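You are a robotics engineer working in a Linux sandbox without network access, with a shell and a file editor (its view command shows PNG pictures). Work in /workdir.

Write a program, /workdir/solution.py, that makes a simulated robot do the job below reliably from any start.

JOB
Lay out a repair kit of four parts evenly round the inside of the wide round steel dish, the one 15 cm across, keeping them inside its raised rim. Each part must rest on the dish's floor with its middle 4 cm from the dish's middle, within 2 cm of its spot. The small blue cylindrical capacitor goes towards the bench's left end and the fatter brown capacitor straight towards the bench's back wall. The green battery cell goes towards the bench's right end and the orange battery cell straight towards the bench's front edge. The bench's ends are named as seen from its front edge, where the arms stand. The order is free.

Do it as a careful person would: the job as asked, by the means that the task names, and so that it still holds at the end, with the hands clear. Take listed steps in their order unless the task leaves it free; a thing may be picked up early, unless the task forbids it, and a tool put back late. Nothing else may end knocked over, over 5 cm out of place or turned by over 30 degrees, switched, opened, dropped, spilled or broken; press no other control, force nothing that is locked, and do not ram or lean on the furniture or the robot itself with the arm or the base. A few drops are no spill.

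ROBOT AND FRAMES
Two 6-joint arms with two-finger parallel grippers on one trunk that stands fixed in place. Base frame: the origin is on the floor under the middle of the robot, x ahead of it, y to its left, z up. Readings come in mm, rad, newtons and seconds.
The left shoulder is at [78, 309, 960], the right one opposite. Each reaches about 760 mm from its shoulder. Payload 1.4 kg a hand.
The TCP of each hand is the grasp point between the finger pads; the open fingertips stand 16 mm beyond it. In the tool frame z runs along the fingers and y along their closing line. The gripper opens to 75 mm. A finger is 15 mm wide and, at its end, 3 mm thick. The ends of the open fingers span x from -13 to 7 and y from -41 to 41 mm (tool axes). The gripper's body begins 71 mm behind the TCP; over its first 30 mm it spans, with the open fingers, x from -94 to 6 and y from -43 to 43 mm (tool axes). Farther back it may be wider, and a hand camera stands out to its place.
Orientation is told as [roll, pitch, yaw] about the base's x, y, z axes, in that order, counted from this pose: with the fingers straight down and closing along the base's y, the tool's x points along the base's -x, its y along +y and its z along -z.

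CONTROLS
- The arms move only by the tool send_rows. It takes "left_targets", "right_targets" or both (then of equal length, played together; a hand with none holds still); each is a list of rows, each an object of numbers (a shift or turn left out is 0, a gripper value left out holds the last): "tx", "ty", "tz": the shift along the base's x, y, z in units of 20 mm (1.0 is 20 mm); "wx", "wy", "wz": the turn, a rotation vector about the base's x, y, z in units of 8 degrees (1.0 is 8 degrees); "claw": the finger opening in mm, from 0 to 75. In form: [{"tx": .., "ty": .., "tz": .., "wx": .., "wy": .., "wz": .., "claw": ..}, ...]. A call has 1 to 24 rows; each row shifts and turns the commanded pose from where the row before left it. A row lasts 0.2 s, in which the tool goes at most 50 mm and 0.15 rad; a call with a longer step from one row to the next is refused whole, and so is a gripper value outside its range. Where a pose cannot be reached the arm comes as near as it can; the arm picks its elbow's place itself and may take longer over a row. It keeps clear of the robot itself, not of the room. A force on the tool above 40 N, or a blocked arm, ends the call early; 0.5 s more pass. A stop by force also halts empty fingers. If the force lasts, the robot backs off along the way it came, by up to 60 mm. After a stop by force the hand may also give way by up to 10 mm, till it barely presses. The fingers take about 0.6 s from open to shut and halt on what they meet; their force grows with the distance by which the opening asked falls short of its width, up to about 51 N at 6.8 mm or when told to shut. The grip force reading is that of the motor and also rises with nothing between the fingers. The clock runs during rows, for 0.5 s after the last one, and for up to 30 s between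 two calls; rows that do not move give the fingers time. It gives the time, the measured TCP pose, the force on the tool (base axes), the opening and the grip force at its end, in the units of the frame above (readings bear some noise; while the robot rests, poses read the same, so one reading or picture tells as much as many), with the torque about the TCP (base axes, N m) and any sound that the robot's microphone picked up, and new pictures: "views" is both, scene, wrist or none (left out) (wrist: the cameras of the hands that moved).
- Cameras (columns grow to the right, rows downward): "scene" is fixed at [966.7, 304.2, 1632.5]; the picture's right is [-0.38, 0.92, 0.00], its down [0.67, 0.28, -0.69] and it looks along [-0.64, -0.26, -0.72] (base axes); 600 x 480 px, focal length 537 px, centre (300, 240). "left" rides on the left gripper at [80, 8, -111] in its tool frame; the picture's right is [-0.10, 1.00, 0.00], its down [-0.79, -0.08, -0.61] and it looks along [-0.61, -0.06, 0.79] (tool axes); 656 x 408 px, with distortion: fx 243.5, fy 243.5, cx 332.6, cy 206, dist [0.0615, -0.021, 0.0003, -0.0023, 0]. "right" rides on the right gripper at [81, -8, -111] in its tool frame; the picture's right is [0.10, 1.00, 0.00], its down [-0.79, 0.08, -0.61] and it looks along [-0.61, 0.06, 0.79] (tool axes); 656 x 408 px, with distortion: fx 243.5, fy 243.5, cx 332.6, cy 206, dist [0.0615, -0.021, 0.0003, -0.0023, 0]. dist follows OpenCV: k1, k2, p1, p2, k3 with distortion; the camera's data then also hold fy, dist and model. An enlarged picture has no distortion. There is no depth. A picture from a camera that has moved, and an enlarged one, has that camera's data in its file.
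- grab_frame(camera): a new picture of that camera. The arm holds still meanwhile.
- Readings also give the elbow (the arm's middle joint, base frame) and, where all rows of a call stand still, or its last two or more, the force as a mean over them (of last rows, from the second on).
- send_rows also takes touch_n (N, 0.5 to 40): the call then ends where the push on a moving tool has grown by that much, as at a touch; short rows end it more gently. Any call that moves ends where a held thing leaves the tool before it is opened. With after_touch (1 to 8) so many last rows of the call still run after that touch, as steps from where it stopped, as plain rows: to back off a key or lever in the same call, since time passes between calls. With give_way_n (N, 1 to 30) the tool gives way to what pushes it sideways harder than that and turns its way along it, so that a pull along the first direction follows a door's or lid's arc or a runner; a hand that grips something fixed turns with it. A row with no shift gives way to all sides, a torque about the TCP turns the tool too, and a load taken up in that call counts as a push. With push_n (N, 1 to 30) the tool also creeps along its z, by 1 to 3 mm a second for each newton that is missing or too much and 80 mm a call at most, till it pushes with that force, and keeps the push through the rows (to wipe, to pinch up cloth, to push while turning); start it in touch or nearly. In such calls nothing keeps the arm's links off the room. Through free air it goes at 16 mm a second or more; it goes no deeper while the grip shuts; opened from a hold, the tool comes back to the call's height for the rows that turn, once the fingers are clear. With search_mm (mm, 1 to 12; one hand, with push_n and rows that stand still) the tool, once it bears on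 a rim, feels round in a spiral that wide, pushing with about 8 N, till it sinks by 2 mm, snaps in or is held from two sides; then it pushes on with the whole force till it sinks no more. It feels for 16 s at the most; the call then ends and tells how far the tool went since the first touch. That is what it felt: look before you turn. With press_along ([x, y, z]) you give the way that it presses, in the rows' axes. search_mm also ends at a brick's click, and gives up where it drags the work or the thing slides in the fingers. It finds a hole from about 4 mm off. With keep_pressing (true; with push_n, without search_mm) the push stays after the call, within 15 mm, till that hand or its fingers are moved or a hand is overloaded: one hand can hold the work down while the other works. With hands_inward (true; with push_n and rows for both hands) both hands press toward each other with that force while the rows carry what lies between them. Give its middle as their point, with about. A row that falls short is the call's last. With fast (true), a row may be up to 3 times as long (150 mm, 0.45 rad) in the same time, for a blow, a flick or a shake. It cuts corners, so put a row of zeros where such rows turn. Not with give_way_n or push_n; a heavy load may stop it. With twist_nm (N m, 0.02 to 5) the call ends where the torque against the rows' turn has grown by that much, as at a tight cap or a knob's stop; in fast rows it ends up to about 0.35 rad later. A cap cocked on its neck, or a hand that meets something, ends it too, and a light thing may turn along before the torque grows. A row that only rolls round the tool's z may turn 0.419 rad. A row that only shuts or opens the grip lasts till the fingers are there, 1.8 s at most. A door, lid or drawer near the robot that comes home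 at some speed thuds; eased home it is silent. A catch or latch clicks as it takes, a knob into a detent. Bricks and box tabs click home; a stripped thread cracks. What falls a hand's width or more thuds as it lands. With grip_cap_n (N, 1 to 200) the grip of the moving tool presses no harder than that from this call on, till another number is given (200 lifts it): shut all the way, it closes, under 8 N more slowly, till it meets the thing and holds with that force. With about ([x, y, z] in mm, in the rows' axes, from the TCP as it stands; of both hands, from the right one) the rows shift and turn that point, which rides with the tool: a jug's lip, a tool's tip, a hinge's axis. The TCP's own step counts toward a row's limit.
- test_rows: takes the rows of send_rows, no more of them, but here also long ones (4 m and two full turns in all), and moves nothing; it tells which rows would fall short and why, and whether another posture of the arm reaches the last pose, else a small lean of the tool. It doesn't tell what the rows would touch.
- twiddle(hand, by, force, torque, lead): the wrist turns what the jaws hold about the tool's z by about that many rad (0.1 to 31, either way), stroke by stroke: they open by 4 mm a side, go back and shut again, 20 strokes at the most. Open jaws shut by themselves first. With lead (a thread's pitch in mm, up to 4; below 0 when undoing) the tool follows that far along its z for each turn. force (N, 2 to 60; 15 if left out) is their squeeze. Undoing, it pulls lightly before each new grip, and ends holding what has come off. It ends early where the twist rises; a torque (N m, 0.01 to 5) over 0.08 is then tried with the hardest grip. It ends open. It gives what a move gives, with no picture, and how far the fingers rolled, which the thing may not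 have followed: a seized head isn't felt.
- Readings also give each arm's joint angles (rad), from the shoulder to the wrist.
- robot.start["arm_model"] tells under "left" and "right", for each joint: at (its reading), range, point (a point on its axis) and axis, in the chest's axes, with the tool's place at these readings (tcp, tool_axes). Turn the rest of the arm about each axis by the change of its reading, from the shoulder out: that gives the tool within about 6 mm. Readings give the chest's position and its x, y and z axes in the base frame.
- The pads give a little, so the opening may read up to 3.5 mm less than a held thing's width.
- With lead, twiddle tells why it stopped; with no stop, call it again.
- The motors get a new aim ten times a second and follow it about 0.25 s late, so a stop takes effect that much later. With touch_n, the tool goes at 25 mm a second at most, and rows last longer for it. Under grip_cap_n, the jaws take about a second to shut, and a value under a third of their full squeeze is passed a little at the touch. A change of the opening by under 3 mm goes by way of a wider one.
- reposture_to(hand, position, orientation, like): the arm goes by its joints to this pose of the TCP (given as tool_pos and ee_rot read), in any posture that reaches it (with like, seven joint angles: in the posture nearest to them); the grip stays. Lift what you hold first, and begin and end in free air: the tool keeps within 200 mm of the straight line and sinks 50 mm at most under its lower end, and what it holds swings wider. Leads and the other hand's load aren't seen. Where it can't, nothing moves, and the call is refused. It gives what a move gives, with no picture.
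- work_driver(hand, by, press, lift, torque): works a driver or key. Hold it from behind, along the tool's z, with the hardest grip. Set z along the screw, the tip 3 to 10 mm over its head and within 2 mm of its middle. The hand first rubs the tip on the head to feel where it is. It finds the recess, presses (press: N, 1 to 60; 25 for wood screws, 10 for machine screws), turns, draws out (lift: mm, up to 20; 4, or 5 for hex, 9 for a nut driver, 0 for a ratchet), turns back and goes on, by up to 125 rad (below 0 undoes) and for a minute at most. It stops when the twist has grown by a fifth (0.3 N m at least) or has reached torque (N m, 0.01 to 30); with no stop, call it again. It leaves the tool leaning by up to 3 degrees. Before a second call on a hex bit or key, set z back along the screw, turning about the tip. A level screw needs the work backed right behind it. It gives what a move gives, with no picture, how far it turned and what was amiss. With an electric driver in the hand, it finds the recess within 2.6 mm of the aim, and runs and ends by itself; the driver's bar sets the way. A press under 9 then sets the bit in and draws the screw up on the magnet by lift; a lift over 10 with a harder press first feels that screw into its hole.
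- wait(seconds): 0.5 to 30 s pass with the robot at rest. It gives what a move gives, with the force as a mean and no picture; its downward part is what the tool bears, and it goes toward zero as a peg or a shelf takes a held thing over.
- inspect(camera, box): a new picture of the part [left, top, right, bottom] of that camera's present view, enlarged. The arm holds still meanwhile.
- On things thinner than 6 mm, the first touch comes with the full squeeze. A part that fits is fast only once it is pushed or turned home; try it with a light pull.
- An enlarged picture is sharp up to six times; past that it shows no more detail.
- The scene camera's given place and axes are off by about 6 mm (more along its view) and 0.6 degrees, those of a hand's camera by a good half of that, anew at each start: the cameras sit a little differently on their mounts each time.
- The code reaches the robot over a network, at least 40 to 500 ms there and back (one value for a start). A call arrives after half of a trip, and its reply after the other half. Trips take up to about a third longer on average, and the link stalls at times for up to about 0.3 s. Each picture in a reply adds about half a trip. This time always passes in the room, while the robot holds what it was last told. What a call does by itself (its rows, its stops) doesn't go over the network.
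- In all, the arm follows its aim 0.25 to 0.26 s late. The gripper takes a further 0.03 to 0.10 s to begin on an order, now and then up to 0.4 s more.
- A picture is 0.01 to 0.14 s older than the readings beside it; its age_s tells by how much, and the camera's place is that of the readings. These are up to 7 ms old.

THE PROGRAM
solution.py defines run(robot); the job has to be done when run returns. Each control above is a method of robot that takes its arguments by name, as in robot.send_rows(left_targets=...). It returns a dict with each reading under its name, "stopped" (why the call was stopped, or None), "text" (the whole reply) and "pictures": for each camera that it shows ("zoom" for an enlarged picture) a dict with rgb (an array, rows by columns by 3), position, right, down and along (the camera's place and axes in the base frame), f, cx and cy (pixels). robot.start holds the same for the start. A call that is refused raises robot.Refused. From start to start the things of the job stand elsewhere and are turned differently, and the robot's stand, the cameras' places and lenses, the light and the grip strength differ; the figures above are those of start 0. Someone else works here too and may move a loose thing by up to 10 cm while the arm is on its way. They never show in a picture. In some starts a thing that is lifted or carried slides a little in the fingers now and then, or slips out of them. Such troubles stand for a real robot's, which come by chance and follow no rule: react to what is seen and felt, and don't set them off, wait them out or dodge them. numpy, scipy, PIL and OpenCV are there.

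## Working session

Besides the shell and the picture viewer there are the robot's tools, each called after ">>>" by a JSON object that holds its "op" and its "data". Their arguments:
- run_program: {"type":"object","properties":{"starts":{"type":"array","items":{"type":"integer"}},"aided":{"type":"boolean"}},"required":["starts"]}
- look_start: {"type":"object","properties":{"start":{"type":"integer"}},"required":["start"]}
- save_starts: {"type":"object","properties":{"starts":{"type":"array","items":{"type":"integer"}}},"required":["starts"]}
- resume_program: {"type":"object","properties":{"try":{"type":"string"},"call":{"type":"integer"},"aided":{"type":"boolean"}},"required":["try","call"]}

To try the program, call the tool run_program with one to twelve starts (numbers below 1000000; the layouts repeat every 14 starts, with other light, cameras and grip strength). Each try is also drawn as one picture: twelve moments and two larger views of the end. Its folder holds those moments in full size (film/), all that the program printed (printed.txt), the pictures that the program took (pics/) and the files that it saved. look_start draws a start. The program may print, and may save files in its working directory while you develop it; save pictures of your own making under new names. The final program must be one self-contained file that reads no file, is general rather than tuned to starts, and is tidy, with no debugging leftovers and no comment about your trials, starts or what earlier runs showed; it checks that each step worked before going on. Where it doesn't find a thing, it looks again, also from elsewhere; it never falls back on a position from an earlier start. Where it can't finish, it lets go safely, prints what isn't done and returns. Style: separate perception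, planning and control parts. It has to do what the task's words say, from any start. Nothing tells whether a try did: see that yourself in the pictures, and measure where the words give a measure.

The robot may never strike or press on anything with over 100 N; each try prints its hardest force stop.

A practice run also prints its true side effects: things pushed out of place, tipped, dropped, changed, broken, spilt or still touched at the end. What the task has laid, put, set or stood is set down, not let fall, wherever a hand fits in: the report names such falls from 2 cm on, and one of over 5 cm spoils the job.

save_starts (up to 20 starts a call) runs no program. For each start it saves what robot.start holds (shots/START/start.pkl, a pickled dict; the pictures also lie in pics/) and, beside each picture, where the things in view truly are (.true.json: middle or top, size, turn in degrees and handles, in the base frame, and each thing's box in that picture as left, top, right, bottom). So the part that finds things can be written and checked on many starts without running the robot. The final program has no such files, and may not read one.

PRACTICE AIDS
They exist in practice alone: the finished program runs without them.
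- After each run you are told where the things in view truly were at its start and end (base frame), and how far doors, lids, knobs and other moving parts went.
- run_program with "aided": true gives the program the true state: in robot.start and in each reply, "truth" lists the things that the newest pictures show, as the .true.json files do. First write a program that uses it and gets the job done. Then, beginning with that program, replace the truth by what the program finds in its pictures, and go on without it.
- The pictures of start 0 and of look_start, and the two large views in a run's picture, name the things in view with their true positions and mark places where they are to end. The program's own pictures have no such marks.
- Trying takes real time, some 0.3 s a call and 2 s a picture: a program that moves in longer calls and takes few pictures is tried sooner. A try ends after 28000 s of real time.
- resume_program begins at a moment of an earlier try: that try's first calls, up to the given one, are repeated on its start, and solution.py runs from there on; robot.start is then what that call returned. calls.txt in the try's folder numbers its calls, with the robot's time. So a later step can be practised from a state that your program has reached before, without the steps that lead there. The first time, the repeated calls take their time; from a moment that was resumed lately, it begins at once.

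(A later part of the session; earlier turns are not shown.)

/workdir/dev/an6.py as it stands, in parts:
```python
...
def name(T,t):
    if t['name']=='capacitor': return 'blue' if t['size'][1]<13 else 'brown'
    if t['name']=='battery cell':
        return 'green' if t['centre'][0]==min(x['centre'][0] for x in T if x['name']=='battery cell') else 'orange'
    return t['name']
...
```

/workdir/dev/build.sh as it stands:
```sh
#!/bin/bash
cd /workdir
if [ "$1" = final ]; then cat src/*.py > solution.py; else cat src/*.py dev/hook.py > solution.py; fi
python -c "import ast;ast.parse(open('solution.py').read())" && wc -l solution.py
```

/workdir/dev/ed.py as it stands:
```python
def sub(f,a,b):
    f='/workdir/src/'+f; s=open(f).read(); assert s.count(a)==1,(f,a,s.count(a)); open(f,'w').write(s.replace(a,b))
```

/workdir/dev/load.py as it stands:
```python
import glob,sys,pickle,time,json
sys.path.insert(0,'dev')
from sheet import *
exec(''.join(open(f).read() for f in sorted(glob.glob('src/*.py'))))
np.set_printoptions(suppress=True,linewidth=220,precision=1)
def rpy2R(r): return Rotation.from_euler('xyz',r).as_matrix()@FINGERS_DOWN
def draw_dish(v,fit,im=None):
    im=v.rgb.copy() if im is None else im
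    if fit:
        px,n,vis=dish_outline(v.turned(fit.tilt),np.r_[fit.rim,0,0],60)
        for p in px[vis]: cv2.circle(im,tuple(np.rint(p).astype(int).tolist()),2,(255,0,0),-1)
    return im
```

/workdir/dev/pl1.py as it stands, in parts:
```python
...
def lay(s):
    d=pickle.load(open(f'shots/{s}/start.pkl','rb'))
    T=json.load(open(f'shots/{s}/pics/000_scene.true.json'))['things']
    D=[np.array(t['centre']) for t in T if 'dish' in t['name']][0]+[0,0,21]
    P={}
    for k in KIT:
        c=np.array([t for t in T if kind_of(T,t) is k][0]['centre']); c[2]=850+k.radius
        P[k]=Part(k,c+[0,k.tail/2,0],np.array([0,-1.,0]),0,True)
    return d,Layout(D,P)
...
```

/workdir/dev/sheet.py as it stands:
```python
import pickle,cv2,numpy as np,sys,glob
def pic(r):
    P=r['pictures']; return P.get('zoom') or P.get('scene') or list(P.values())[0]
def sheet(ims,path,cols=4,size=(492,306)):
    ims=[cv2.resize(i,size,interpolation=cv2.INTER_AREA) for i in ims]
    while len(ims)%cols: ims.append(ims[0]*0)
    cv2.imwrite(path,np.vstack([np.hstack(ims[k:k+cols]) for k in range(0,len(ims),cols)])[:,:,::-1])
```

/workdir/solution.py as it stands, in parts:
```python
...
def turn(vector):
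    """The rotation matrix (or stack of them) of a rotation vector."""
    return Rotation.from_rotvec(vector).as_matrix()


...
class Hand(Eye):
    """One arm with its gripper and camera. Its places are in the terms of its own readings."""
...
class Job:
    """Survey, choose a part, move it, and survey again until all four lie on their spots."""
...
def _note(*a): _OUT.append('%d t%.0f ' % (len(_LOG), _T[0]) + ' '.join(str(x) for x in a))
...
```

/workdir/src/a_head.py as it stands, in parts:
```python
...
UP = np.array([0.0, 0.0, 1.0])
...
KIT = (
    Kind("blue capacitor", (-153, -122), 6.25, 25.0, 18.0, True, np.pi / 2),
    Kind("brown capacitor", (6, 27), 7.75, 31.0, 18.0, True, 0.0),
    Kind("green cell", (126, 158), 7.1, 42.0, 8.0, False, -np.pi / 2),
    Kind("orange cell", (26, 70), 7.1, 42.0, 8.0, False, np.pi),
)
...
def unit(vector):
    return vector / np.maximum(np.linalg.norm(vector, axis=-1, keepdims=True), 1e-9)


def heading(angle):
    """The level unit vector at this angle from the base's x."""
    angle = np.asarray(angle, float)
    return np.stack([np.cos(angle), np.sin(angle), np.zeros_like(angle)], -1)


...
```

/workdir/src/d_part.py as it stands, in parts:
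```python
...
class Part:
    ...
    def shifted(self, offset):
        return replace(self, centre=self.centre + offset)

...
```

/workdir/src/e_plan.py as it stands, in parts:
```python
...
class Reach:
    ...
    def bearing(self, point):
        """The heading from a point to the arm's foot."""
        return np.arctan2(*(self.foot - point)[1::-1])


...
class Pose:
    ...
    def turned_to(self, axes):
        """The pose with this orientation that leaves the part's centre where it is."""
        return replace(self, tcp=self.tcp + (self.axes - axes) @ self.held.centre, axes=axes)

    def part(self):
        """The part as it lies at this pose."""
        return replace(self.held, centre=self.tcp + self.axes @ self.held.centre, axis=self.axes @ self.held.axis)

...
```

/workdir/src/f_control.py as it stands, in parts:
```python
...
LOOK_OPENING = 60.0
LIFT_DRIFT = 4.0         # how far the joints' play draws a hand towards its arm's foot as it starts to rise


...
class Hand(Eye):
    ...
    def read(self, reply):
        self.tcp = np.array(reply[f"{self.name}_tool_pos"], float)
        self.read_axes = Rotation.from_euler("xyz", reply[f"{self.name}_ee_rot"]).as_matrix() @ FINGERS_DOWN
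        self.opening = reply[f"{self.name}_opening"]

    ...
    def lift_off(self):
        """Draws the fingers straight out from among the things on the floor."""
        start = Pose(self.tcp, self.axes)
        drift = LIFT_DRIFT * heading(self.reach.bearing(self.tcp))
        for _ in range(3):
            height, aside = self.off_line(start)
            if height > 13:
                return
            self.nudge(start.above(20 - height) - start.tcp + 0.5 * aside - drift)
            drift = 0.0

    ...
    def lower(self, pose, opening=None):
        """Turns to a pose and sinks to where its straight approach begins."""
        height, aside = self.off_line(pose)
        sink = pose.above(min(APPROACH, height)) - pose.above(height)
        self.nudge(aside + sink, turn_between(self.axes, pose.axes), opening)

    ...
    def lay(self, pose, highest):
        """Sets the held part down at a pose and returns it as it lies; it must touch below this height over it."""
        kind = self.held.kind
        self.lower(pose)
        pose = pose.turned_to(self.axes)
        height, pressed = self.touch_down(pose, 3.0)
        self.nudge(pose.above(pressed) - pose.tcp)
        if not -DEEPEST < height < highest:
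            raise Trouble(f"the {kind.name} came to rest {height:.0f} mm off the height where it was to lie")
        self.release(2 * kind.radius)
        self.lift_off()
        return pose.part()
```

```bash
cd /workdir && cat /tmp/bash_jobs.1000/72935f636051/std*; cat > dev/an37.py <<'EOF'
exec(open('dev/load.py').read())
def true_part(T,k,near):
    L=k.sleeve+k.tail
    S=[t for t in T if t['name']==('capacitor' if k.leads else 'battery cell') and (not k.leads or abs(max(t['size'])-L)<3)]
    return min(S,key=lambda t:np.linalg.norm(np.array(t['centre'])[:2]-near[:2]),default=None)
rows=[];ins=[]
for f in sorted(sum((glob.glob('data/ev_%s*.p'%a) for a in sys.argv[1:]),[])):
    ev,TR=pickle.load(open(f,'rb'))
    for j,(n,i0,i1,d) in enumerate(ev):
        if n=='lay':
            rim=[e[3] for e in ev[:j] if e[0]=='find_dish' and e[3] is not None][-1]
            k=KIT[d['part'][0]]; mid=d['part'][1]+d['part'][2]*k.tail/2-rim
            nx=[e for e in ev[j:] if e[0]=='inspect_dish']
            if not nx: continue
            T=sum((t for t in TR[nx[0][1]:nx[0][2]][::-1] if t),[]); dish=np.array([t for t in T if 'parts dish' in t['name']][0]['centre'])
            t=true_part(T,k,dish+mid); e=(np.array(t['centre'])-dish-mid)*[1,1,0]
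            fw=unit(d['axes'][:,0]*[1,1,0]); lat=np.cross(UP,fw); td=[x[3] for x in ev[:j] if x[0]=='touch_down'][-1]
            lean=np.degrees(np.arcsin(-d['axes'][2,0])) ; side=np.sign(d['held'][2][0]); off=td['tcp']-td['pose']
            roll=np.degrees(np.arcsin(d['axes'][2,1]))
            rows.append((d['part'][0],side,abs(lean),e@fw,e@lat,off@fw,off@lat,td['r'][0]))
            print(f[8:-2],k.name[:3],d['hand'][0],'side %+d lean %2.0f roll %3.0f'%(side,abs(lean),roll),'err fw %5.1f lat %5.1f'%(e@fw,e@lat),' read off fw %5.1f lat %5.1f h %4.1f'%(off@fw,off@lat,td['r'][0]),'held',d['held'][1],'radial %5.1f'%(e@heading(k.spot)))
        if n=='inspect_dish':
            T=sum((t for t in TR[i0:i1][::-1] if t),[]); dish=np.array([t for t in T if 'parts dish' in t['name']][0]['centre'])
            for ki,c,a,s in d['parts']:
                k=KIT[ki]; mid=c+a*k.tail/2*s-d['rim']; t=true_part(T,k,dish+mid)
                if t: ins.append((ki,*(np.array(t['centre'])-dish-mid)[:2]))
rows=np.array(rows); ins=np.array(ins)
for k in range(4):
    for s in(1,-1):
        S=rows[(rows[:,0]==k)&(rows[:,1]==s)]
        if len(S): print(KIT[k].name,s,len(S),'lean %.0f'%S[:,2].mean(),'fw %.1f±%.1f lat %.1f±%.1f'%(S[:,3].mean(),S[:,3].std(),S[:,4].mean(),S[:,4].std()))
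    S=ins[ins[:,0]==k,1:]; print('   inspection true-seen',S.mean(0),S.std(0),'max %.1f'%np.linalg.norm(S,axis=1).max())
EOF
python dev/an37.py 010 011
```

```text
data/ev_010_start11.p
data/ev_010_start12.p
data/ev_010_start13.p
data/ev_010_start3.p
data/ev_010_start8.p
data/ev_010_start9.p
data/ev_011_start20.p
data/ev_011_start21.p
data/ev_011_start22.p
data/ev_011_start24.p
data/ev_011_start26.p
data/ev_011_start28.p
data/ev_011_start29.p
data/ev_011_start30.p
010_start11 blu l side +1 lean 26 roll  -1 err fw  -6.2 lat   2.5  read off fw  -0.5 lat   0.8 h  3.2 held [-0.5  0.  12.7] radial  -3.6
010_start11 bro l side -1 lean 32 roll   9 err fw -10.4 lat  -2.5  read off fw  -2.2 lat  -0.7 h  0.5 held [-1.1  0.  12.6] radial   5.1
010_start11 gre r side -1 lean 26 roll   0 err fw  -3.8 lat  -1.7  read off fw  -1.5 lat  -1.9 h  0.5 held [4.  0.  9.6] radial  -1.0
010_start11 ora r side -1 lean 27 roll  -0 err fw  -2.0 lat  -1.0  read off fw  -2.0 lat   0.5 h -0.4 held [ 9.4  0.  10.2] radial   1.0
010_start12 blu l side +1 lean 26 roll  -0 err fw  -5.7 lat  -0.0  read off fw  -2.0 lat   1.6 h  2.1 held [ 5.1  0.  10. ] radial  -0.0
010_start12 bro l side +1 lean 26 roll  12 err fw  -2.4 lat  -3.2  read off fw  -1.3 lat  -1.4 h -1.0 held [ 5.7  0.  10.3] radial   3.0
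010_start12 ora r side -1 lean 32 roll  -0 err fw   7.2 lat  -0.5  read off fw  -3.4 lat   0.1 h  2.1 held [7.5 0.  9.7] radial   4.0
010_start12 gre r side +1 lean 33 roll   8 err fw  -8.0 lat -11.4  read off fw  -1.4 lat  -5.9 h  3.3 held [-5.   0.  15.1] radial  -7.1
010_start13 blu l side +1 lean 26 roll   0 err fw  -0.9 lat   1.4  read off fw  -0.7 lat   1.5 h  1.5 held [-2.   0.  13.5] radial  -1.5
010_start13 bro l side -1 lean 31 roll  12 err fw  -3.6 lat  -4.3  read off fw  -3.7 lat  -3.1 h -1.0 held [ 2.   0.  11.3] radial   5.0
010_start13 gre r side +1 lean 32 roll  -5 err fw  -3.6 lat  -2.3  read off fw  -1.7 lat  -1.8 h -0.9 held [-2.4  0.  13.5] radial  -3.0
010_start13 ora r side +1 lean 26 roll  -8 err fw  -4.9 lat   2.4  read off fw  -4.0 lat   4.5 h -0.5 held [-0.9  0.  14.2] radial  -2.0
010_start3 bro l side +1 lean 26 roll   0 err fw  -5.7 lat  -2.0  read off fw  -1.6 lat  -0.6 h -0.7 held [ 0.   0.  10.8] radial   2.0
010_start3 blu l side -1 lean 25 roll   0 err fw  -0.1 lat   1.5  read off fw  -0.2 lat   0.2 h -0.9 held [ 4.   0.  10.5] radial  -1.5
010_start3 gre r side +1 lean 27 roll  -1 err fw  -1.0 lat  -1.0  read off fw  -3.8 lat  -3.6 h -0.7 held [-3.6  0.  13.3] radial  -1.0
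010_start3 ora r side +1 lean 26 roll  -0 err fw  -8.0 lat  -0.0  read off fw  -4.4 lat   0.7 h  0.7 held [-0.   0.  12.1] radial  -0.0
010_start8 blu l side +1 lean 26 roll  -0 err fw  -2.7 lat   1.0  read off fw  -0.4 lat   1.0 h  2.4 held [ 1.3  0.  11.8] radial  -1.0
010_start8 bro l side -1 lean 32 roll   4 err fw -10.0 lat  -0.0  read off fw  -2.7 lat  -0.5 h  1.6 held [ 1.1  0.  10.5] radial   3.1
010_start8 gre r side +1 lean 26 roll   4 err fw  -7.0 lat  -5.6  read off fw  -4.1 lat  -4.2 h  2.5 held [-1.  0. 12.] radial  -4.0
010_start8 ora r side +1 lean 32 roll  -0 err fw  -4.0 lat   2.0  read off fw  -3.0 lat   2.3 h  0.4 held [-3.3  0.  17.5] radial  -2.0
010_start9 blu l side +1 lean 37 roll   8 err fw  -0.3 lat   1.6  read off fw  -3.4 lat  -2.3 h -0.9 held [ 1.5  0.  13.5] radial  -1.4
010_start9 bro l side +1 lean 33 roll  23 err fw  -0.7 lat  -1.9  read off fw  -1.1 lat  -4.8 h -1.8 held [ 4.5  0.  11.5] radial   1.9
010_start9 gre r side +1 lean 26 roll   0 err fw -84.8 lat -114.3  read off fw  -1.2 lat  -2.6 h  3.6 held [-0.9  0.  13.1] radial -114.3
010_start9 gre l side +1 lean 36 roll -17 err fw   4.9 lat   6.6  read off fw  -2.5 lat   7.5 h -3.3 held [-1.4  0.  15.3] radial   8.0
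010_start9 ora r side +1 lean 26 roll   0 err fw -92.4 lat -105.8  read off fw  -1.2 lat  -1.9 h  3.9 held [-1.1  0.  14.3] radial -92.6
010_start9 ora l side +1 lean 37 roll  -8 err fw   4.7 lat  -1.6  read off fw  -9.4 lat  -1.2 h -2.4 held [-5.   0.  18.1] radial   3.0
011_start20 blu l side +1 lean 26 roll  -0 err fw  -3.7 lat   2.0  read off fw  -1.2 lat   1.1 h -0.4 held [-1.1  0.  13. ] radial  -2.0
011_start20 bro l side -1 lean 26 roll   4 err fw   0.7 lat  -0.9  read off fw  -2.4 lat  -1.5 h  0.3 held [ 3.6  0.  11.9] radial   1.0
011_start20 gre r side +1 lean 26 roll  -0 err fw   0.2 lat  -1.0  read off fw  -1.2 lat  -1.2 h -0.7 held [-3.2  0.  13.1] radial  -1.0
011_start20 ora r side -1 lean 26 roll  -0 err fw  -2.9 lat   0.6  read off fw  -2.5 lat   0.4 h -0.5 held [ 2.3  0.  13.1] radial  -0.0
011_start21 blu r side +1 lean 31 roll  -0 err fw   5.3 lat  -1.9  read off fw  -2.2 lat  -2.5 h  0.1 held [ 0.5  0.  14.3] radial   1.9
011_start21 bro l side -1 lean 37 roll   5 err fw  -9.0 lat  -0.4  read off fw  -2.7 lat  -1.2 h  1.1 held [-3.6  0.  15. ] radial   3.0
011_start21 ora r side -1 lean 26 roll   0 err fw  -1.0 lat   1.0  read off fw  -1.2 lat   0.9 h -0.8 held [5.4 0.  8.9] radial  -1.0
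011_start21 gre r side +1 lean 25 roll   0 err fw  -6.0 lat  -3.0  read off fw  -4.9 lat  -1.8 h  1.9 held [-1.4  0.  12.2] radial  -3.0
011_start22 blu l side +1 lean 26 roll   0 err fw  -5.7 lat   3.0  read off fw  -1.5 lat   1.6 h -0.4 held [ 0.5  0.  12.2] radial  -3.0
011_start22 bro l side -1 lean 32 roll   4 err fw -10.6 lat   1.2  read off fw  -2.1 lat  -0.1 h  0.6 held [ 0.8  0.  10.7] radial   2.1
011_start22 gre r side +1 lean 26 roll  -0 err fw  -2.0 lat  -1.0  read off fw  -1.0 lat  -1.6 h -0.4 held [-4.3  0.  13.6] radial  -1.0
011_start22 ora r side +1 lean 26 roll   0 err fw  -2.8 lat  -1.5  read off fw  -2.2 lat   0.7 h -0.4 held [-0.7  0.  14.6] radial   1.0
011_start24 blu l side -1 lean 32 roll  -4 err fw  -1.0 lat   1.5  read off fw  -1.5 lat   2.2 h  0.2 held [-1.9  0.  14.2] radial  -1.0
011_start24 bro l side -1 lean 36 roll  12 err fw  -4.6 lat  -5.3  read off fw  -4.3 lat  -3.9 h -1.7 held [ 2.2  0.  11.3] radial   6.1
011_start24 gre r side +1 lean 38 roll  -4 err fw  -2.9 lat  -4.2  read off fw  -6.4 lat  -1.9 h  1.7 held [-1.7  0.  13.6] radial  -5.0
011_start24 ora r side +1 lean 24 roll -16 err fw  -4.2 lat   6.6  read off fw  -3.2 lat   4.8 h -0.7 held [-1.7  0.  12.3] radial  -5.0
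011_start26 blu l side +1 lean 26 roll  -0 err fw  -3.7 lat   3.0  read off fw  -0.8 lat   2.6 h -0.5 held [ 2.9  0.  11.1] radial  -3.1
011_start26 bro l side +1 lean 26 roll   8 err fw  -3.2 lat  -5.2  read off fw  -1.8 lat  -1.3 h -2.9 held [ 0.8  0.  13.3] radial   5.4
011_start26 ora r side +1 lean 37 roll   9 err fw  11.6 lat   3.6  read off fw  -4.0 lat   0.5 h -0.9 held [-6.3  0.  19. ] radial   2.0
011_start26 gre r side +1 lean 32 roll   8 err fw  -1.6 lat  -5.6  read off fw  -3.7 lat  -7.1 h -1.3 held [-6.5  0.  16.1] radial  -5.0
011_start28 blu l side +1 lean 32 roll   4 err fw  -1.0 lat   1.0  read off fw   0.4 lat   1.1 h -0.4 held [-1.7  0.  14.1] radial  -1.4
011_start28 bro l side +1 lean 35 roll  16 err fw  -1.5 lat  -4.4  read off fw  -1.4 lat  -3.6 h -0.7 held [ 1.8  0.  10.9] radial   4.3
011_start28 gre r side +1 lean 26 roll   0 err fw  -6.0 lat  -4.0  read off fw  -7.5 lat  -3.6 h  0.3 held [-0.3  0.  11.7] radial  -4.0
011_start28 ora r side -1 lean 26 roll  -0 err fw  -3.0 lat   3.0  read off fw  -1.3 lat   2.1 h -1.3 held [ 4.   0.  10.7] radial  -3.0
011_start29 blu l side +1 lean 32 roll   4 err fw -10.7 lat  -0.6  read off fw  -6.3 lat   0.6 h -0.8 held [-0.  0. 13.] radial  -5.4
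011_start29 bro l side +1 lean 35 roll  16 err fw  -5.5 lat  -5.6  read off fw  -2.6 lat  -1.9 h -1.2 held [ 0.4  0.  11.3] radial   5.4
011_start29 gre r side +1 lean 26 roll  -1 err fw   1.2 lat  -0.8  read off fw   0.4 lat  -1.8 h  0.6 held [-2.8  0.  12.9] radial  -1.0
011_start29 ora r side +1 lean 26 roll  -1 err fw  -1.0 lat   3.0  read off fw  -2.1 lat   0.6 h -0.9 held [-0.3  0.  14.4] radial  -3.0
011_start30 blu l side -1 lean 26 roll  -0 err fw  -6.8 lat   3.8  read off fw  -3.9 lat   2.0 h -1.4 held [-0.3  0.  13.7] radial  -2.5
011_start30 bro l side +1 lean 32 roll   8 err fw  -7.1 lat  -1.2  read off fw  -3.9 lat  -2.7 h -0.2 held [ 2.5  0.  13.3] radial   2.9
011_start30 gre r side -1 lean 31 roll   8 err fw  -4.0 lat  -8.3  read off fw  -0.8 lat  -2.6 h  3.6 held [4.3 0.  9.3] radial  -7.0
011_start30 ora r side +1 lean 32 roll   0 err fw  -4.6 lat   2.0  read off fw  -7.4 lat   2.1 h -0.3 held [-1.3  0.  15.7] radial  -4.0
blue capacitor 1 11 lean 29 fw -3.2±3.9 lat 1.2±1.5
blue capacitor -1 3 lean 28 fw -2.6±3.0 lat 2.2±1.1
   inspection true-seen [ 0.2 -0. ] [1.5 0.7] max 3.7
brown capacitor 1 7 lean 30 fw -3.7±2.2 lat -3.4±1.6
brown capacitor -1 7 lean 32 fw -6.8±4.0 lat -1.8±2.2
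   inspection true-seen [-1.  -0.6] [1.6 1.3] max 5.7
green cell 1 13 lean 29 fw -9.0±22.2 lat -11.4±30.0
green cell -1 2 lean 29 fw -3.9±0.1 lat -5.0±3.3
   inspection true-seen [-0.2 -0.4] [2.3 0.6] max 9.9
orange cell 1 10 lean 29 fw -10.5±27.8 lat -8.9±32.4
orange cell -1 5 lean 27 fw -0.3±3.8 lat 0.6±1.4
   inspection true-seen [-1.1 -1. ] [1.2 2.5] max 9.7
```

```bash
cd /workdir && python - <<'EOF'
s=open('dev/an37.py').read()
s=s.replace("                if t: ins.append((ki,*(np.array(t['centre'])-dish-mid)[:2]))","                if t: ins.append((ki,*(np.array(t['centre'])-dish-mid)[:2]))\n                if t and np.hypot(*ins[-1][1:])>4: print('   INSP',f[8:-2],i0,i1,k.name,np.array(ins[-1][1:]),a,s,t['yaw'])")
open('dev/an37.py','w').write(s)
EOF
python dev/an37.py 010 011 | grep INSP; grep -n "gre\|ora" runs/011_start26/notes.txt | cut -c1-150 | sed -n 1,60p
```

```text
   INSP 010_start12 118 128 brown capacitor [-4.8  0.2] [-0.  1.  0.] True 90.0
   INSP 010_start12 238 252 brown capacitor [-4.6  1.2] [0. 1. 0.] True 90.0
   INSP 010_start12 238 252 orange cell [-4.8 -8.2] [0.4 0.9 0. ] True -113.0
   INSP 010_start12 339 352 green cell [ 9.9 -0.8] [-1.   0.2  0. ] True -10.0
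   INSP 010_start12 339 352 orange cell [-4.3 -8.7] [0.4 0.9 0. ] True -113.0
   INSP 010_start12 355 366 brown capacitor [-5.1  0.6] [-0.  1.  0.] True 90.0
   INSP 010_start12 355 366 green cell [ 5.2 -1. ] [-1.   0.2  0. ] True -10.0
   INSP 010_start12 355 366 orange cell [-5.1 -6.4] [0.4 0.9 0. ] True -113.0
   INSP 011_start24 268 280 brown capacitor [-4.8  0.7] [ 0.3 -1.  -0. ] True -74.0
   INSP 011_start29 118 128 brown capacitor [ 3.4 -4.6] [-0.2  1.   0. ] True 97.0
7:7 t7 recognise_part <gre [ 463.7 -268.   848.9] ax[-0.03, -1.0, -0.0] m1.78 1> 
8:8 t7 recognise_part <ora [ 590.9 -258.7  848.9] ax[-0.0, -1.0, -0.0] m1.79 1> 
9:8 t7 survey  blu 154 bro 241 gre 313 ora 357
35:67 t102 inspect_dish  blu 4 bro 241 gre 313 ora 357
40:72 t108 recognise_part <gre [ 463.7 -268.   849.1] ax[-0.03, -1.0, -0.0] m1.77 1> 
41:73 t108 recognise_part <ora [ 591.1 -258.4  849.1] ax[0.01, -1.0, -0.0] m1.79 1> 
42:73 t108 survey  blu 4 bro 241 gre 312 ora 357
67:134 t199 inspect_dish  blu 7 bro 10 gre 312 ora 357
71:138 t207 recognise_part <gre [ 464.2 -267.8  849. ] ax[-0.02, -1.0, -0.0] m1.76 1> 
72:139 t207 recognise_part <ora [ 591.1 -258.2  849. ] ax[-0.0, -1.0, -0.0] m1.80 1> 
73:139 t207 survey  blu 7 bro 10 gre 312 ora 357
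78:150 t235 recognise_part <gre [ 462.5 -254.   873.6] ax[-0.06, -1.0, -0.0] m1.81 1> 
80:151 t235 recognise_part <gre [ 462.1 -254.9  873.6] ax[-0.04, -1.0, -0.0] m1.81 1> 
83:153 t242 recognise_part <gre [ 460.6 -248.6  873.6] ax[-0.01, -1.0, -0.0] m1.79 1> 
85:155 t245 recognise_part <gre [ 460.8 -245.2  873.6] ax[-0.03, -1.0, -0.0] m1.80 1> 
90:172 t267 recover  TROUBLE the fingers came to rest -14 mm off the height of the green cell
94:176 t272 recognise_part <gre [ 463.7 -268.   849. ] ax[-0.02, -1.0, -0.0] m1.76 1> 
95:177 t272 recognise_part <ora [ 591.  -258.4  849. ] ax[0.0, -1.0, -0.0] m1.79 1> 
96:177 t272 survey  blu 7 bro 10 gre 312 ora 357
99:184 t290 recognise_part <ora [ 583.1 -268.1  873.6] ax[-0.04, -1.0, -0.0] m1.81 1> 
101:189 t298 recognise_part <ora [ 585.1 -270.5  868.2] ax[-0.04, -1.0, -0.0] m1.77 1> 
104:191 t303 recognise_part <ora [ 583.4 -251.7  863.1] ax[-0.03, -1.0, -0.0] m1.60 1> 
106:193 t307 recognise_part <ora [ 582.9 -247.7  863.1] ax[-0.03, -1.0, -0.0] m1.60 1> 
108:204 t320 recognise_part <ora [ 582.8 -242.5  862.1] ax[-0.03, -1.0, -0.0] m1.51 1> 
123:236 t361 recognise_part <ora [475.1  94.9 890.7] ax[0.29, 0.96, 0.0] m1.70 0> 
124:236 t361 inspect_dish  blu 6 bro 7 gre 312 ora 10
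128:240 t371 recognise_part <gre [ 463.7 -267.9  848.9] ax[-0.03, -1.0, -0.0] m1.77 1> 
129:240 t371 survey  blu 6 bro 7 gre 312 ora 10
131:246 t385 recognise_part <gre [ 453.8 -262.7  862.1] ax[-0.05, -1.0, -0.0] m1.21 0> 
132:247 t385 recognise_part <gre [ 453.9 -270.6  862.1] ax[-0.05, -1.0, -0.0] m1.77 1> 
135:249 t391 recognise_part <gre [ 453.6 -262.4  857.8] ax[-0.04, -1.0, -0.0] m1.68 1> 
137:259 t403 recognise_part <gre [ 454.6 -259.4  858.2] ax[-0.05, -1.0, -0.0] m1.33 1> 
152:296 t452 recognise_part <gre [516.4  69.3 893.4] ax[-0.99, 0.14, 0.0] m1.80 1> 
153:297 t452 recognise_part <ora [474.8  95.4 892.2] ax[0.29, 0.96, 0.0] m1.64 0> 
154:297 t452 inspect_dish  blu 6 bro 7 gre 10 ora 9
158:300 t465 survey  blu 6 bro 7 gre 10 ora 9
165:312 t477 recognise_part <gre [516.2  47.6 878.2] ax[-0.99, 0.12, 0.0] m1.75 1> 
166:313 t477 recognise_part <ora [472.5  68.9 877. ] ax[-0.21, -0.98, -0.0] m1.72 1> 
167:313 t477 inspect_dish  blu 4 bro 6 gre 11 ora 13
171:316 t490 survey  blu 4 bro 6 gre 11 ora 13
```

```bash
cd /workdir && python - <<'EOF'
s=open('dev/an37.py').read()
s=s.replace("            rows.append(","            if np.linalg.norm(e)<30: REG.append((e[:2],fw[:2],unit((np.array([78,309*(1 if d['hand']=='left' else -1),0])-td['tcp'])*[1,1,0])[:2],(-d['axes'][:,2]-(-d['axes'][:,2]@fw)*fw)[:2],off[:2],np.linalg.norm((np.array([78,309*(1 if d['hand']=='left' else -1),0])-td['tcp'])[:2])))\n            rows.append(").replace("rows=[];","REG=[];rows=[];")
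s+='''
E=np.array([r[0] for r in REG]); X=np.array([np.stack(r[1:4],-1) for r in REG]); O=np.array([r[4] for r in REG])
for name,Y in(('true',E),('read',O),('true-read',E-O)):
  print(name,'rms',np.sqrt((Y**2).sum(1).mean()).round(1))
  for cols in([0],[1],[0,1],[0,2],[0,1,2]):
    A=X[...,cols].reshape(-1,len(cols)); c=np.linalg.lstsq(A,Y.ravel(),rcond=None)[0]; R=(Y.ravel()-A@c).reshape(-1,2); print('  REG',cols,c,'rms %.1f max %.1f'%(np.sqrt((R**2).sum(1).mean()),np.linalg.norm(R,axis=1).max()))
'''
open('dev/an37.py','w').write(s)
EOF
python dev/an37.py 010 011 | tail -18
```

```text
true rms 6.3
  REG [0] [-3.1] rms 5.5 max 15.1
  REG [1] [-3.9] rms 5.0 max 15.5
  REG [0, 1] [-0.5 -3.5] rms 4.9 max 15.6
  REG [0, 2] [ -3.1 -13.7] rms 5.1 max 15.9
  REG [0, 1, 2] [-1.  -2.7 -6.4] rms 4.9 max 15.8
read rms 4.2
  REG [0] [-2.7] rms 3.3 max 7.5
  REG [1] [-3.5] rms 2.4 max 6.1
  REG [0, 1] [-0.2 -3.3] rms 2.4 max 6.0
  REG [0, 2] [ -2.7 -12.2] rms 2.8 max 7.6
  REG [0, 1, 2] [-0.7 -2.6 -5.2] rms 2.4 max 6.3
true-read rms 5.0
  REG [0] [-0.4] rms 5.0 max 16.4
  REG [1] [-0.4] rms 5.0 max 16.3
  REG [0, 1] [-0.2 -0.3] rms 5.0 max 16.4
  REG [0, 2] [-0.4 -1.4] rms 5.0 max 16.4
  REG [0, 1, 2] [-0.3 -0.1 -1.2] rms 5.0 max 16.4
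```

```bash
cd /workdir && python - <<'EOF'
exec(open('/workdir/dev/ed.py').read())
f='f_control.py'
sub(f,'''LIFT_DRIFT = 4.0         # how far the joints' play draws a hand towards its arm's foot as it starts to rise
''','''PLAY_DRIFT = 3.5         # how far the joints' play draws a rising hand towards its arm's foot, a pressing one away
''')
sub(f,'''        drift = LIFT_DRIFT * heading(self.reach.bearing(self.tcp))
''','''        drift = PLAY_DRIFT * heading(self.reach.bearing(self.tcp))
''')
sub(f,'''        kind = self.held.kind
        self.lower(pose)
        pose = pose.turned_to(self.axes)
''','''        kind, drift = self.held.kind, PLAY_DRIFT * heading(self.reach.bearing(pose.tcp))
        pose = replace(pose, tcp=pose.tcp + drift)
        self.lower(pose)
        pose = pose.turned_to(self.axes)
''')
sub(f,'''        return pose.part()
''','''        return pose.part().shifted(-drift)
''')
EOF
cat > dev/an38.py <<'EOF'
"""Jumps of things in the truth while no hand is near them."""
import pickle,glob,sys,numpy as np
np.set_printoptions(suppress=True,precision=0)
for f in sorted(sum((glob.glob('/workdir/runs/%s*/log.pkl'%a) for a in sys.argv[1:]),[])):
    s,L=pickle.load(open(f,'rb')); last={}; out=[]; near={}
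    for i,r in enumerate([s]+[x[2] for x in L]):
        hands=[np.array(r[h+'_tool_pos']) for h in('left','right') if h+'_tool_pos' in r]
        for k,p in last.items(): near[k]=min([near.get(k,999)]+[np.linalg.norm(h-p) for h in hands])
        for t in r.get('truth') or []:
            if 'centre' not in t or 'size' not in t or t['name'] in('battery cell',) or 'chip' in t['name']: continue
            k=(t['name'],max(t['size'])); p=np.array(t['centre'])
            if k in last and np.linalg.norm(p-last[k])>6 and near[k]>(45 if 'dish' not in k[0] else 0): out.append('%d %s %s->%s near %.0f'%(i,k,last[k],p,near[k]))
            last[k]=p; near[k]=min([999]+[np.linalg.norm(h-p) for h in hands])
        C=[np.array(t['centre']) for t in r.get('truth') or [] if t['name']=='battery cell']
        if i==0: C0=C
        for p in C:
            if p[2]<859 and min(np.linalg.norm(p-c) for c in C0)>12: out.append('%d cell at %s'%(i,p)); C0=C0+[p]
    print(f.split('/')[-2],out)
EOF
python dev/an38.py 00 01
```

```text
Traceback (most recent call last):
  File "/workdir/dev/an38.py", line 5, in <module>
    s,L=pickle.load(open(f,'rb')); last={}; out=[]; near={}
    ^^^
ValueError: too many values to unpack (expected 2)
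```

```bash
cd /workdir && python dev/an38.py 005 006 007 008 009 01 2>&1 | cut -c1-420
```

```text
Traceback (most recent call last):
  File "/workdir/dev/an38.py", line 5, in <module>
    s,L=pickle.load(open(f,'rb')); last={}; out=[]; near={}
    ^^^
ValueError: too many values to unpack (expected 2)
```

```bash
cd /workdir && python dev/an38.py 006 007 008 009 01 2>&1 | cut -c1-420
```

```text
006_start0 []
007_start0 ["106 ('block battery', 45.0) [770. 369. 888.]->[752. 436. 858.] near 293", "106 ('block battery', 45.0) [752. 436. 858.]->[770. 369. 888.] near 999", "107 ('block battery', 45.0) [770. 369. 888.]->[752. 436. 858.] near 999", "107 ('block battery', 45.0) [752. 436. 858.]->[770. 369. 888.] near 999", "108 ('block battery', 45.0) [770. 369. 888.]->[752. 436. 858.] near 289", "108 ('block battery', 45.0) [752
007_start1 ["74 ('capacitor', 43.0) [490. 283. 869.]->[466. 281. 916.] near 63", "109 ('block battery', 45.0) [770. 420. 888.]->[752. 486. 858.] near 999", "110 ('block battery', 45.0) [752. 486. 858.]->[770. 420. 888.] near 999", "110 ('block battery', 45.0) [770. 420. 888.]->[752. 486. 858.] near 999", "111 ('block battery', 45.0) [752. 486. 858.]->[770. 420. 888.] near 246", "112 ('block battery', 45.0) [770. 420.
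007_start2 ["28 ('capacitor', 43.0) [527. 267. 873.]->[511. 267. 909.] near 52", "109 ('block battery', 45.0) [770. 419. 888.]->[752. 486. 858.] near 999", "110 ('block battery', 45.0) [752. 486. 858.]->[770. 419. 888.] near 999", "110 ('block battery', 45.0) [770. 419. 888.]->[752. 486. 858.] near 999", "111 ('block battery', 45.0) [752. 486. 858.]->[770. 419. 888.] near 229", "111 ('block battery', 45.0) [770. 419.
008_start1 ["61 ('block battery', 45.0) [770. 420. 888.]->[752. 486. 858.] near 256", "62 ('block battery', 45.0) [752. 486. 858.]->[770. 420. 888.] near 261", "62 ('block battery', 45.0) [770. 420. 888.]->[752. 486. 858.] near 999", "63 ('block battery', 45.0) [752. 486. 858.]->[770. 420. 888.] near 999", "63 ('block battery', 45.0) [770. 420. 888.]->[752. 486. 858.] near 999", "64 ('block battery', 45.0) [752. 486.
008_start7 ["280 ('capacitor', 49.0) [502. 307. 858.]->[503. 310. 867.] near 45"]
008_start9 ["13 ('block battery', 45.0) [820. 369. 888.]->[802. 436. 858.] near 291", "14 ('block battery', 45.0) [802. 436. 858.]->[820. 369. 888.] near 311", "14 ('block battery', 45.0) [820. 369. 888.]->[802. 436. 858.] near 999", "15 ('block battery', 45.0) [802. 436. 858.]->[820. 369. 888.] near 999", "15 ('block battery', 45.0) [820. 369. 888.]->[802. 436. 858.] near 999", "16 ('block battery', 45.0) [802. 436.
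009_start5 ["14 ('block battery', 45.0) [770. 369. 888.]->[752. 436. 858.] near 999", "15 ('block battery', 45.0) [752. 436. 858.]->[770. 369. 888.] near 999", "15 ('block battery', 45.0) [770. 369. 888.]->[752. 436. 858.] near 999", "16 ('block battery', 45.0) [752. 436. 858.]->[770. 369. 888.] near 999", "16 ('block battery', 45.0) [770. 369. 888.]->[752. 436. 858.] near 999", "17 ('block battery', 45.0) [752. 436.
009_start7 ["76 ('cartridge', 68.0) [759. 573. 860.]->[759. 648. 860.] near 383", "77 ('cartridge', 68.0) [759. 648. 860.]->[759. 573. 860.] near 434"]
009_start8 ["14 ('block battery', 45.0) [770. 369. 888.]->[752. 436. 858.] near 999", "15 ('block battery', 45.0) [752. 436. 858.]->[770. 369. 888.] near 999", "15 ('block battery', 45.0) [770. 369. 888.]->[752. 436. 858.] near 999", "16 ('block battery', 45.0) [752. 436. 858.]->[770. 369. 888.] near 999", "16 ('block battery', 45.0) [770. 369. 888.]->[752. 436. 858.] near 999", "17 ('block battery', 45.0) [752. 436.
009_start9 ["13 ('block battery', 45.0) [820. 369. 888.]->[802. 436. 858.] near 281", "14 ('block battery', 45.0) [802. 436. 858.]->[820. 369. 888.] near 295", "14 ('block battery', 45.0) [820. 369. 888.]->[802. 436. 858.] near 999", "15 ('block battery', 45.0) [802. 436. 858.]->[820. 369. 888.] near 999", "15 ('block battery', 45.0) [820. 369. 888.]->[802. 436. 858.] near 999", "16 ('block battery', 45.0) [802. 436.
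010_start11 ["15 ('block battery', 45.0) [820. 319. 888.]->[802. 386. 858.] near 390", "16 ('block battery', 45.0) [802. 386. 858.]->[820. 319. 888.] near 398", "16 ('block battery', 45.0) [820. 319. 888.]->[802. 386. 858.] near 999", "17 ('block battery', 45.0) [802. 386. 858.]->[820. 319. 888.] near 398", "17 ('block battery', 45.0) [820. 319. 888.]->[802. 386. 858.] near 390", "18 ('block battery', 45.0) [802. 386
010_start12 ["79 ('block battery', 45.0) [770. 420. 888.]->[752. 486. 858.] near 203", "80 ('block battery', 45.0) [752. 486. 858.]->[770. 420. 888.] near 230", "80 ('block battery', 45.0) [770. 420. 888.]->[752. 486. 858.] near 999", "81 ('block battery', 45.0) [752. 486. 858.]->[770. 420. 888.] near 228", "81 ('block battery', 45.0) [770. 420. 888.]->[752. 486. 858.] near 202", "82 ('block battery', 45.0) [752. 486
010_start13 ["21 ('block battery', 45.0) [770. 369. 888.]->[752. 436. 858.] near 387", "22 ('block battery', 45.0) [752. 436. 858.]->[770. 369. 888.] near 395", "22 ('block battery', 45.0) [770. 369. 888.]->[752. 436. 858.] near 999", "23 ('block battery', 45.0) [752. 436. 858.]->[770. 369. 888.] near 394", "23 ('block battery', 45.0) [770. 369. 888.]->[752. 436. 858.] near 387", "24 ('block battery', 45.0) [752. 436
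010_start3 []
010_start8 ["16 ('block battery', 45.0) [770. 369. 888.]->[752. 436. 858.] near 999", "17 ('block battery', 45.0) [752. 436. 858.]->[770. 369. 888.] near 366", "17 ('block battery', 45.0) [770. 369. 888.]->[752. 436. 858.] near 354", "18 ('block battery', 45.0) [752. 436. 858.]->[770. 369. 888.] near 366", "18 ('block battery', 45.0) [770. 369. 888.]->[752. 436. 858.] near 999", "19 ('block battery', 45.0) [752. 436.
010_start9 ["10 ('steel parts dish', 150.0) [555.  69. 871.]->[613.  97. 871.] near 108", "12 ('steel parts dish', 150.0) [614.  98. 871.]->[631. 106. 871.] near 999", "15 ('block battery', 45.0) [820. 369. 888.]->[802. 436. 858.] near 280", "16 ('block battery', 45.0) [802. 436. 858.]->[820. 369. 888.] near 302", "16 ('block battery', 45.0) [820. 369. 888.]->[802. 436. 858.] near 999", "17 ('block battery', 45.0) [8
011_start20 ["76 ('block battery', 45.0) [770. 319. 888.]->[752. 386. 858.] near 242", "77 ('block battery', 45.0) [752. 386. 858.]->[770. 319. 888.] near 251", "113 ('block battery', 45.0) [770. 319. 888.]->[752. 386. 858.] near 257", "114 ('block battery', 45.0) [752. 386. 858.]->[770. 319. 888.] near 253"]
011_start21 []
011_start22 ["15 ('block battery', 45.0) [770. 369. 888.]->[752. 436. 858.] near 354", "16 ('block battery', 45.0) [752. 436. 858.]->[770. 369. 888.] near 367", "16 ('block battery', 45.0) [770. 369. 888.]->[752. 436. 858.] near 999", "17 ('block battery', 45.0) [752. 436. 858.]->[770. 369. 888.] near 367", "17 ('block battery', 45.0) [770. 369. 888.]->[752. 436. 858.] near 354", "18 ('block battery', 45.0) [752. 436
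011_start24 []
011_start26 ["80 ('block battery', 45.0) [770. 419. 888.]->[752. 486. 858.] near 208", "81 ('block battery', 45.0) [752. 486. 858.]->[770. 419. 888.] near 236", "81 ('block battery', 45.0) [770. 419. 888.]->[752. 486. 858.] near 999", "82 ('block battery', 45.0) [752. 486. 858.]->[770. 419. 888.] near 233", "82 ('block battery', 45.0) [770. 419. 888.]->[752. 486. 858.] near 205", "83 ('block battery', 45.0) [752. 486
011_start28 ["14 ('block battery', 45.0) [770. 369. 888.]->[752. 436. 858.] near 297", "15 ('block battery', 45.0) [752. 436. 858.]->[770. 369. 888.] near 288", "16 ('block battery', 45.0) [770. 369. 888.]->[752. 436. 858.] near 289", "16 ('block battery', 45.0) [752. 436. 858.]->[770. 369. 888.] near 999", "17 ('block battery', 45.0) [770. 369. 888.]->[752. 436. 858.] near 289", "17 ('block battery', 45.0) [752. 436
011_start29 ["74 ('block battery', 45.0) [770. 419. 888.]->[752. 486. 858.] near 255", "75 ('block battery', 45.0) [752. 486. 858.]->[770. 419. 888.] near 263", "75 ('block battery', 45.0) [770. 419. 888.]->[752. 486. 858.] near 999", "76 ('block battery', 45.0) [752. 486. 858.]->[770. 419. 888.] near 263", "76 ('block battery', 45.0) [770. 419. 888.]->[752. 486. 858.] near 255", "77 ('block battery', 45.0) [752. 486
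011_start30 ["99 ('block battery', 45.0) [770. 419. 888.]->[752. 486. 858.] near 208", "100 ('block battery', 45.0) [752. 486. 858.]->[770. 419. 888.] near 235", "110 ('block battery', 45.0) [770. 419. 888.]->[752. 486. 858.] near 205", "111 ('block battery', 45.0) [752. 486. 858.]->[770. 419. 888.] near 230", "111 ('block battery', 45.0) [770. 419. 888.]->[752. 486. 858.] near 999", "112 ('block battery', 45.0) [752
```

```bash
cd /workdir && python - <<'EOF'
import json
for s in range(14):
    T=json.load(open(f'shots/{s}/pics/000_scene.true.json'))['things']
    print(s,[(t['name'][:4],t['centre'][:2]) for t in T if t['name'] in('capacitor','battery cell','steel parts dish')])
EOF
cat > dev/inject.py <<'EOF'


# ---- fault injection for development ----
_PLANS = {PLANS}
def _inject(robot):
    dish = [t for t in robot.start.get('truth') or [] if 'parts dish' in t['name']]
    plan = list(_PLANS.get(int(dish[0]['centre'][0]), [])) if dish else []
    def due(what, kind):
        if (what, kind.name[:3]) in plan:
            plan.remove((what, kind.name[:3])); _note('INJECT', what, kind.name); return True
    def let_fall(h):
        h.robot.send_rows(**{h.name + '_targets': [{'claw': h.opening + 12.0}, {'tx': 0.0}, {'claw': 0.0}, {'tx': 0.0}, {'tx': 0.0}]})
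    travel, lay, lift_off, approach, note, scene_dish = Hand.travel, Hand.lay, Hand.lift_off, Job.approach, Job.note_from_scene, Job.scene_dish
    def travel2(h, tcp, axes, *a, **k):
        if h.held and due('start', h.held.kind): let_fall(h)
        if h.held and due('mid', h.held.kind): travel(h, (tcp + h.tcp) / 2, h.axes, *a, **k); let_fall(h)
        return travel(h, tcp, axes, *a, **k)
    def lay2(h, pose, highest):
        if due('dish', h.held.kind): let_fall(h)
        if due('off', h.held.kind): pose = replace(pose, tcp=pose.tcp - 22 * heading(h.held.kind.spot))
        return lay(h, pose, highest)
    def approach2(j, h, kind):
        if due('moved', kind):
            p = j.layout.parts[kind]; j.layout.parts[kind] = replace(p, centre=p.centre + [-30, 80 * np.sign(-p.centre[1]), 0], axis=turn(0.7 * UP) @ p.axis)
        return approach(j, h, kind)
    def note2(j, view, kind):
        if ('hidden', kind.name[:3]) not in plan: note(j, view, kind)
    def scene_dish2(j, view):
        return None if ('nodish', '') in plan and not j.layout else scene_dish(j, view)
    Hand.travel, Hand.lay, Job.approach, Job.note_from_scene, Job.scene_dish = travel2, lay2, approach2, note2, scene_dish2
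_run2 = run
def run(robot):
    _inject(robot); _run2(robot)
EOF
cat > dev/inj.sh <<'EOF'
#!/bin/bash
# usage: inj.sh "python dict: layout -> list of (mode, kind)"
cd /workdir; dev/build.sh
python - "$1" <<'PY'
import sys,json
P=eval(sys.argv[1]); out={}
for s,v in P.items():
    T=json.load(open(f'shots/{s}/pics/000_scene.true.json'))['things']; out[int([t for t in T if 'parts dish' in t['name']][0]['centre'][0])]=[tuple((x+':').split(':')[:2]) for x in v.split()]
open('solution.py','a').write(open('dev/inject.py').read().replace('{PLANS}',repr(out))); print(out)
PY
EOF
chmod +x dev/inj.sh; dev/inj.sh "{3:'start:blu mid:gre',4:'mid:bro dish:ora',5:'dish:blu start:ora',6:'moved:bro hidden:gre',8:'nodish off:gre moved:ora',11:'dish:gre mid:blu'}"
```

```text
0 [('capa', [480.0, 373.0]), ('stee', [469.0, -108.0]), ('capa', [517.0, 297.0]), ('batt', [481.0, -326.0]), ('batt', [545.0, -325.0])]
1 [('capa', [491.0, 282.0]), ('stee', [499.0, -81.0]), ('capa', [519.0, 393.0]), ('batt', [468.0, -274.0]), ('batt', [596.0, -253.0])]
2 [('capa', [531.0, 266.0]), ('stee', [509.0, 93.0]), ('capa', [591.0, 318.0]), ('batt', [428.0, -263.0]), ('batt', [603.0, -262.0])]
3 [('capa', [407.0, 216.0]), ('stee', [423.0, 85.0]), ('capa', [439.0, 278.0]), ('batt', [478.0, -306.0]), ('batt', [531.0, -289.0])]
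4 [('capa', [508.0, 259.0]), ('stee', [477.0, 76.0]), ('capa', [549.0, 244.0]), ('batt', [407.0, -265.0]), ('batt', [570.0, -247.0])]
5 [('capa', [429.0, 237.0]), ('stee', [424.0, -63.0]), ('capa', [528.0, 190.0]), ('batt', [449.0, -330.0]), ('batt', [534.0, -316.0])]
6 [('capa', [465.0, 205.0]), ('stee', [434.0, -14.0]), ('capa', [603.0, 193.0]), ('batt', [423.0, -374.0]), ('batt', [592.0, -359.0])]
7 [('capa', [380.0, 174.0]), ('stee', [428.0, -138.0]), ('capa', [498.0, 310.0]), ('batt', [441.0, -365.0]), ('batt', [524.0, -376.0])]
8 [('capa', [431.0, 293.0]), ('stee', [494.0, 18.0]), ('capa', [492.0, 316.0]), ('batt', [499.0, -278.0]), ('batt', [602.0, -263.0])]
9 [('capa', [555.0, 286.0]), ('stee', [555.0, 69.0]), ('capa', [615.0, 393.0]), ('batt', [554.0, -290.0]), ('batt', [581.0, -276.0])]
10 [('capa', [484.0, 230.0]), ('stee', [564.0, 29.0]), ('capa', [557.0, 205.0]), ('batt', [391.0, -283.0]), ('batt', [476.0, -265.0])]
11 [('capa', [441.0, 247.0]), ('stee', [486.0, -29.0]), ('capa', [548.0, 196.0]), ('batt', [526.0, -332.0]), ('batt', [632.0, -323.0])]
12 [('capa', [466.0, 269.0]), ('stee', [508.0, 83.0]), ('capa', [591.0, 317.0]), ('batt', [455.0, -265.0]), ('batt', [583.0, -256.0])]
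13 [('capa', [398.0, 266.0]), ('stee', [525.0, 28.0]), ('capa', [553.0, 223.0]), ('batt', [458.0, -280.0]), ('batt', [594.0, -271.0])]
1494 solution.py
{423: [('start', 'blu'), ('mid', 'gre')], 477: [('mid', 'bro'), ('dish', 'ora')], 424: [('dish', 'blu'), ('start', 'ora')], 434: [('moved', 'bro'), ('hidden', 'gre')], 494: [('nodish', ''), ('off', 'gre'), ('moved', 'ora')], 486: [('dish', 'gre'), ('mid', 'blu')]}
```

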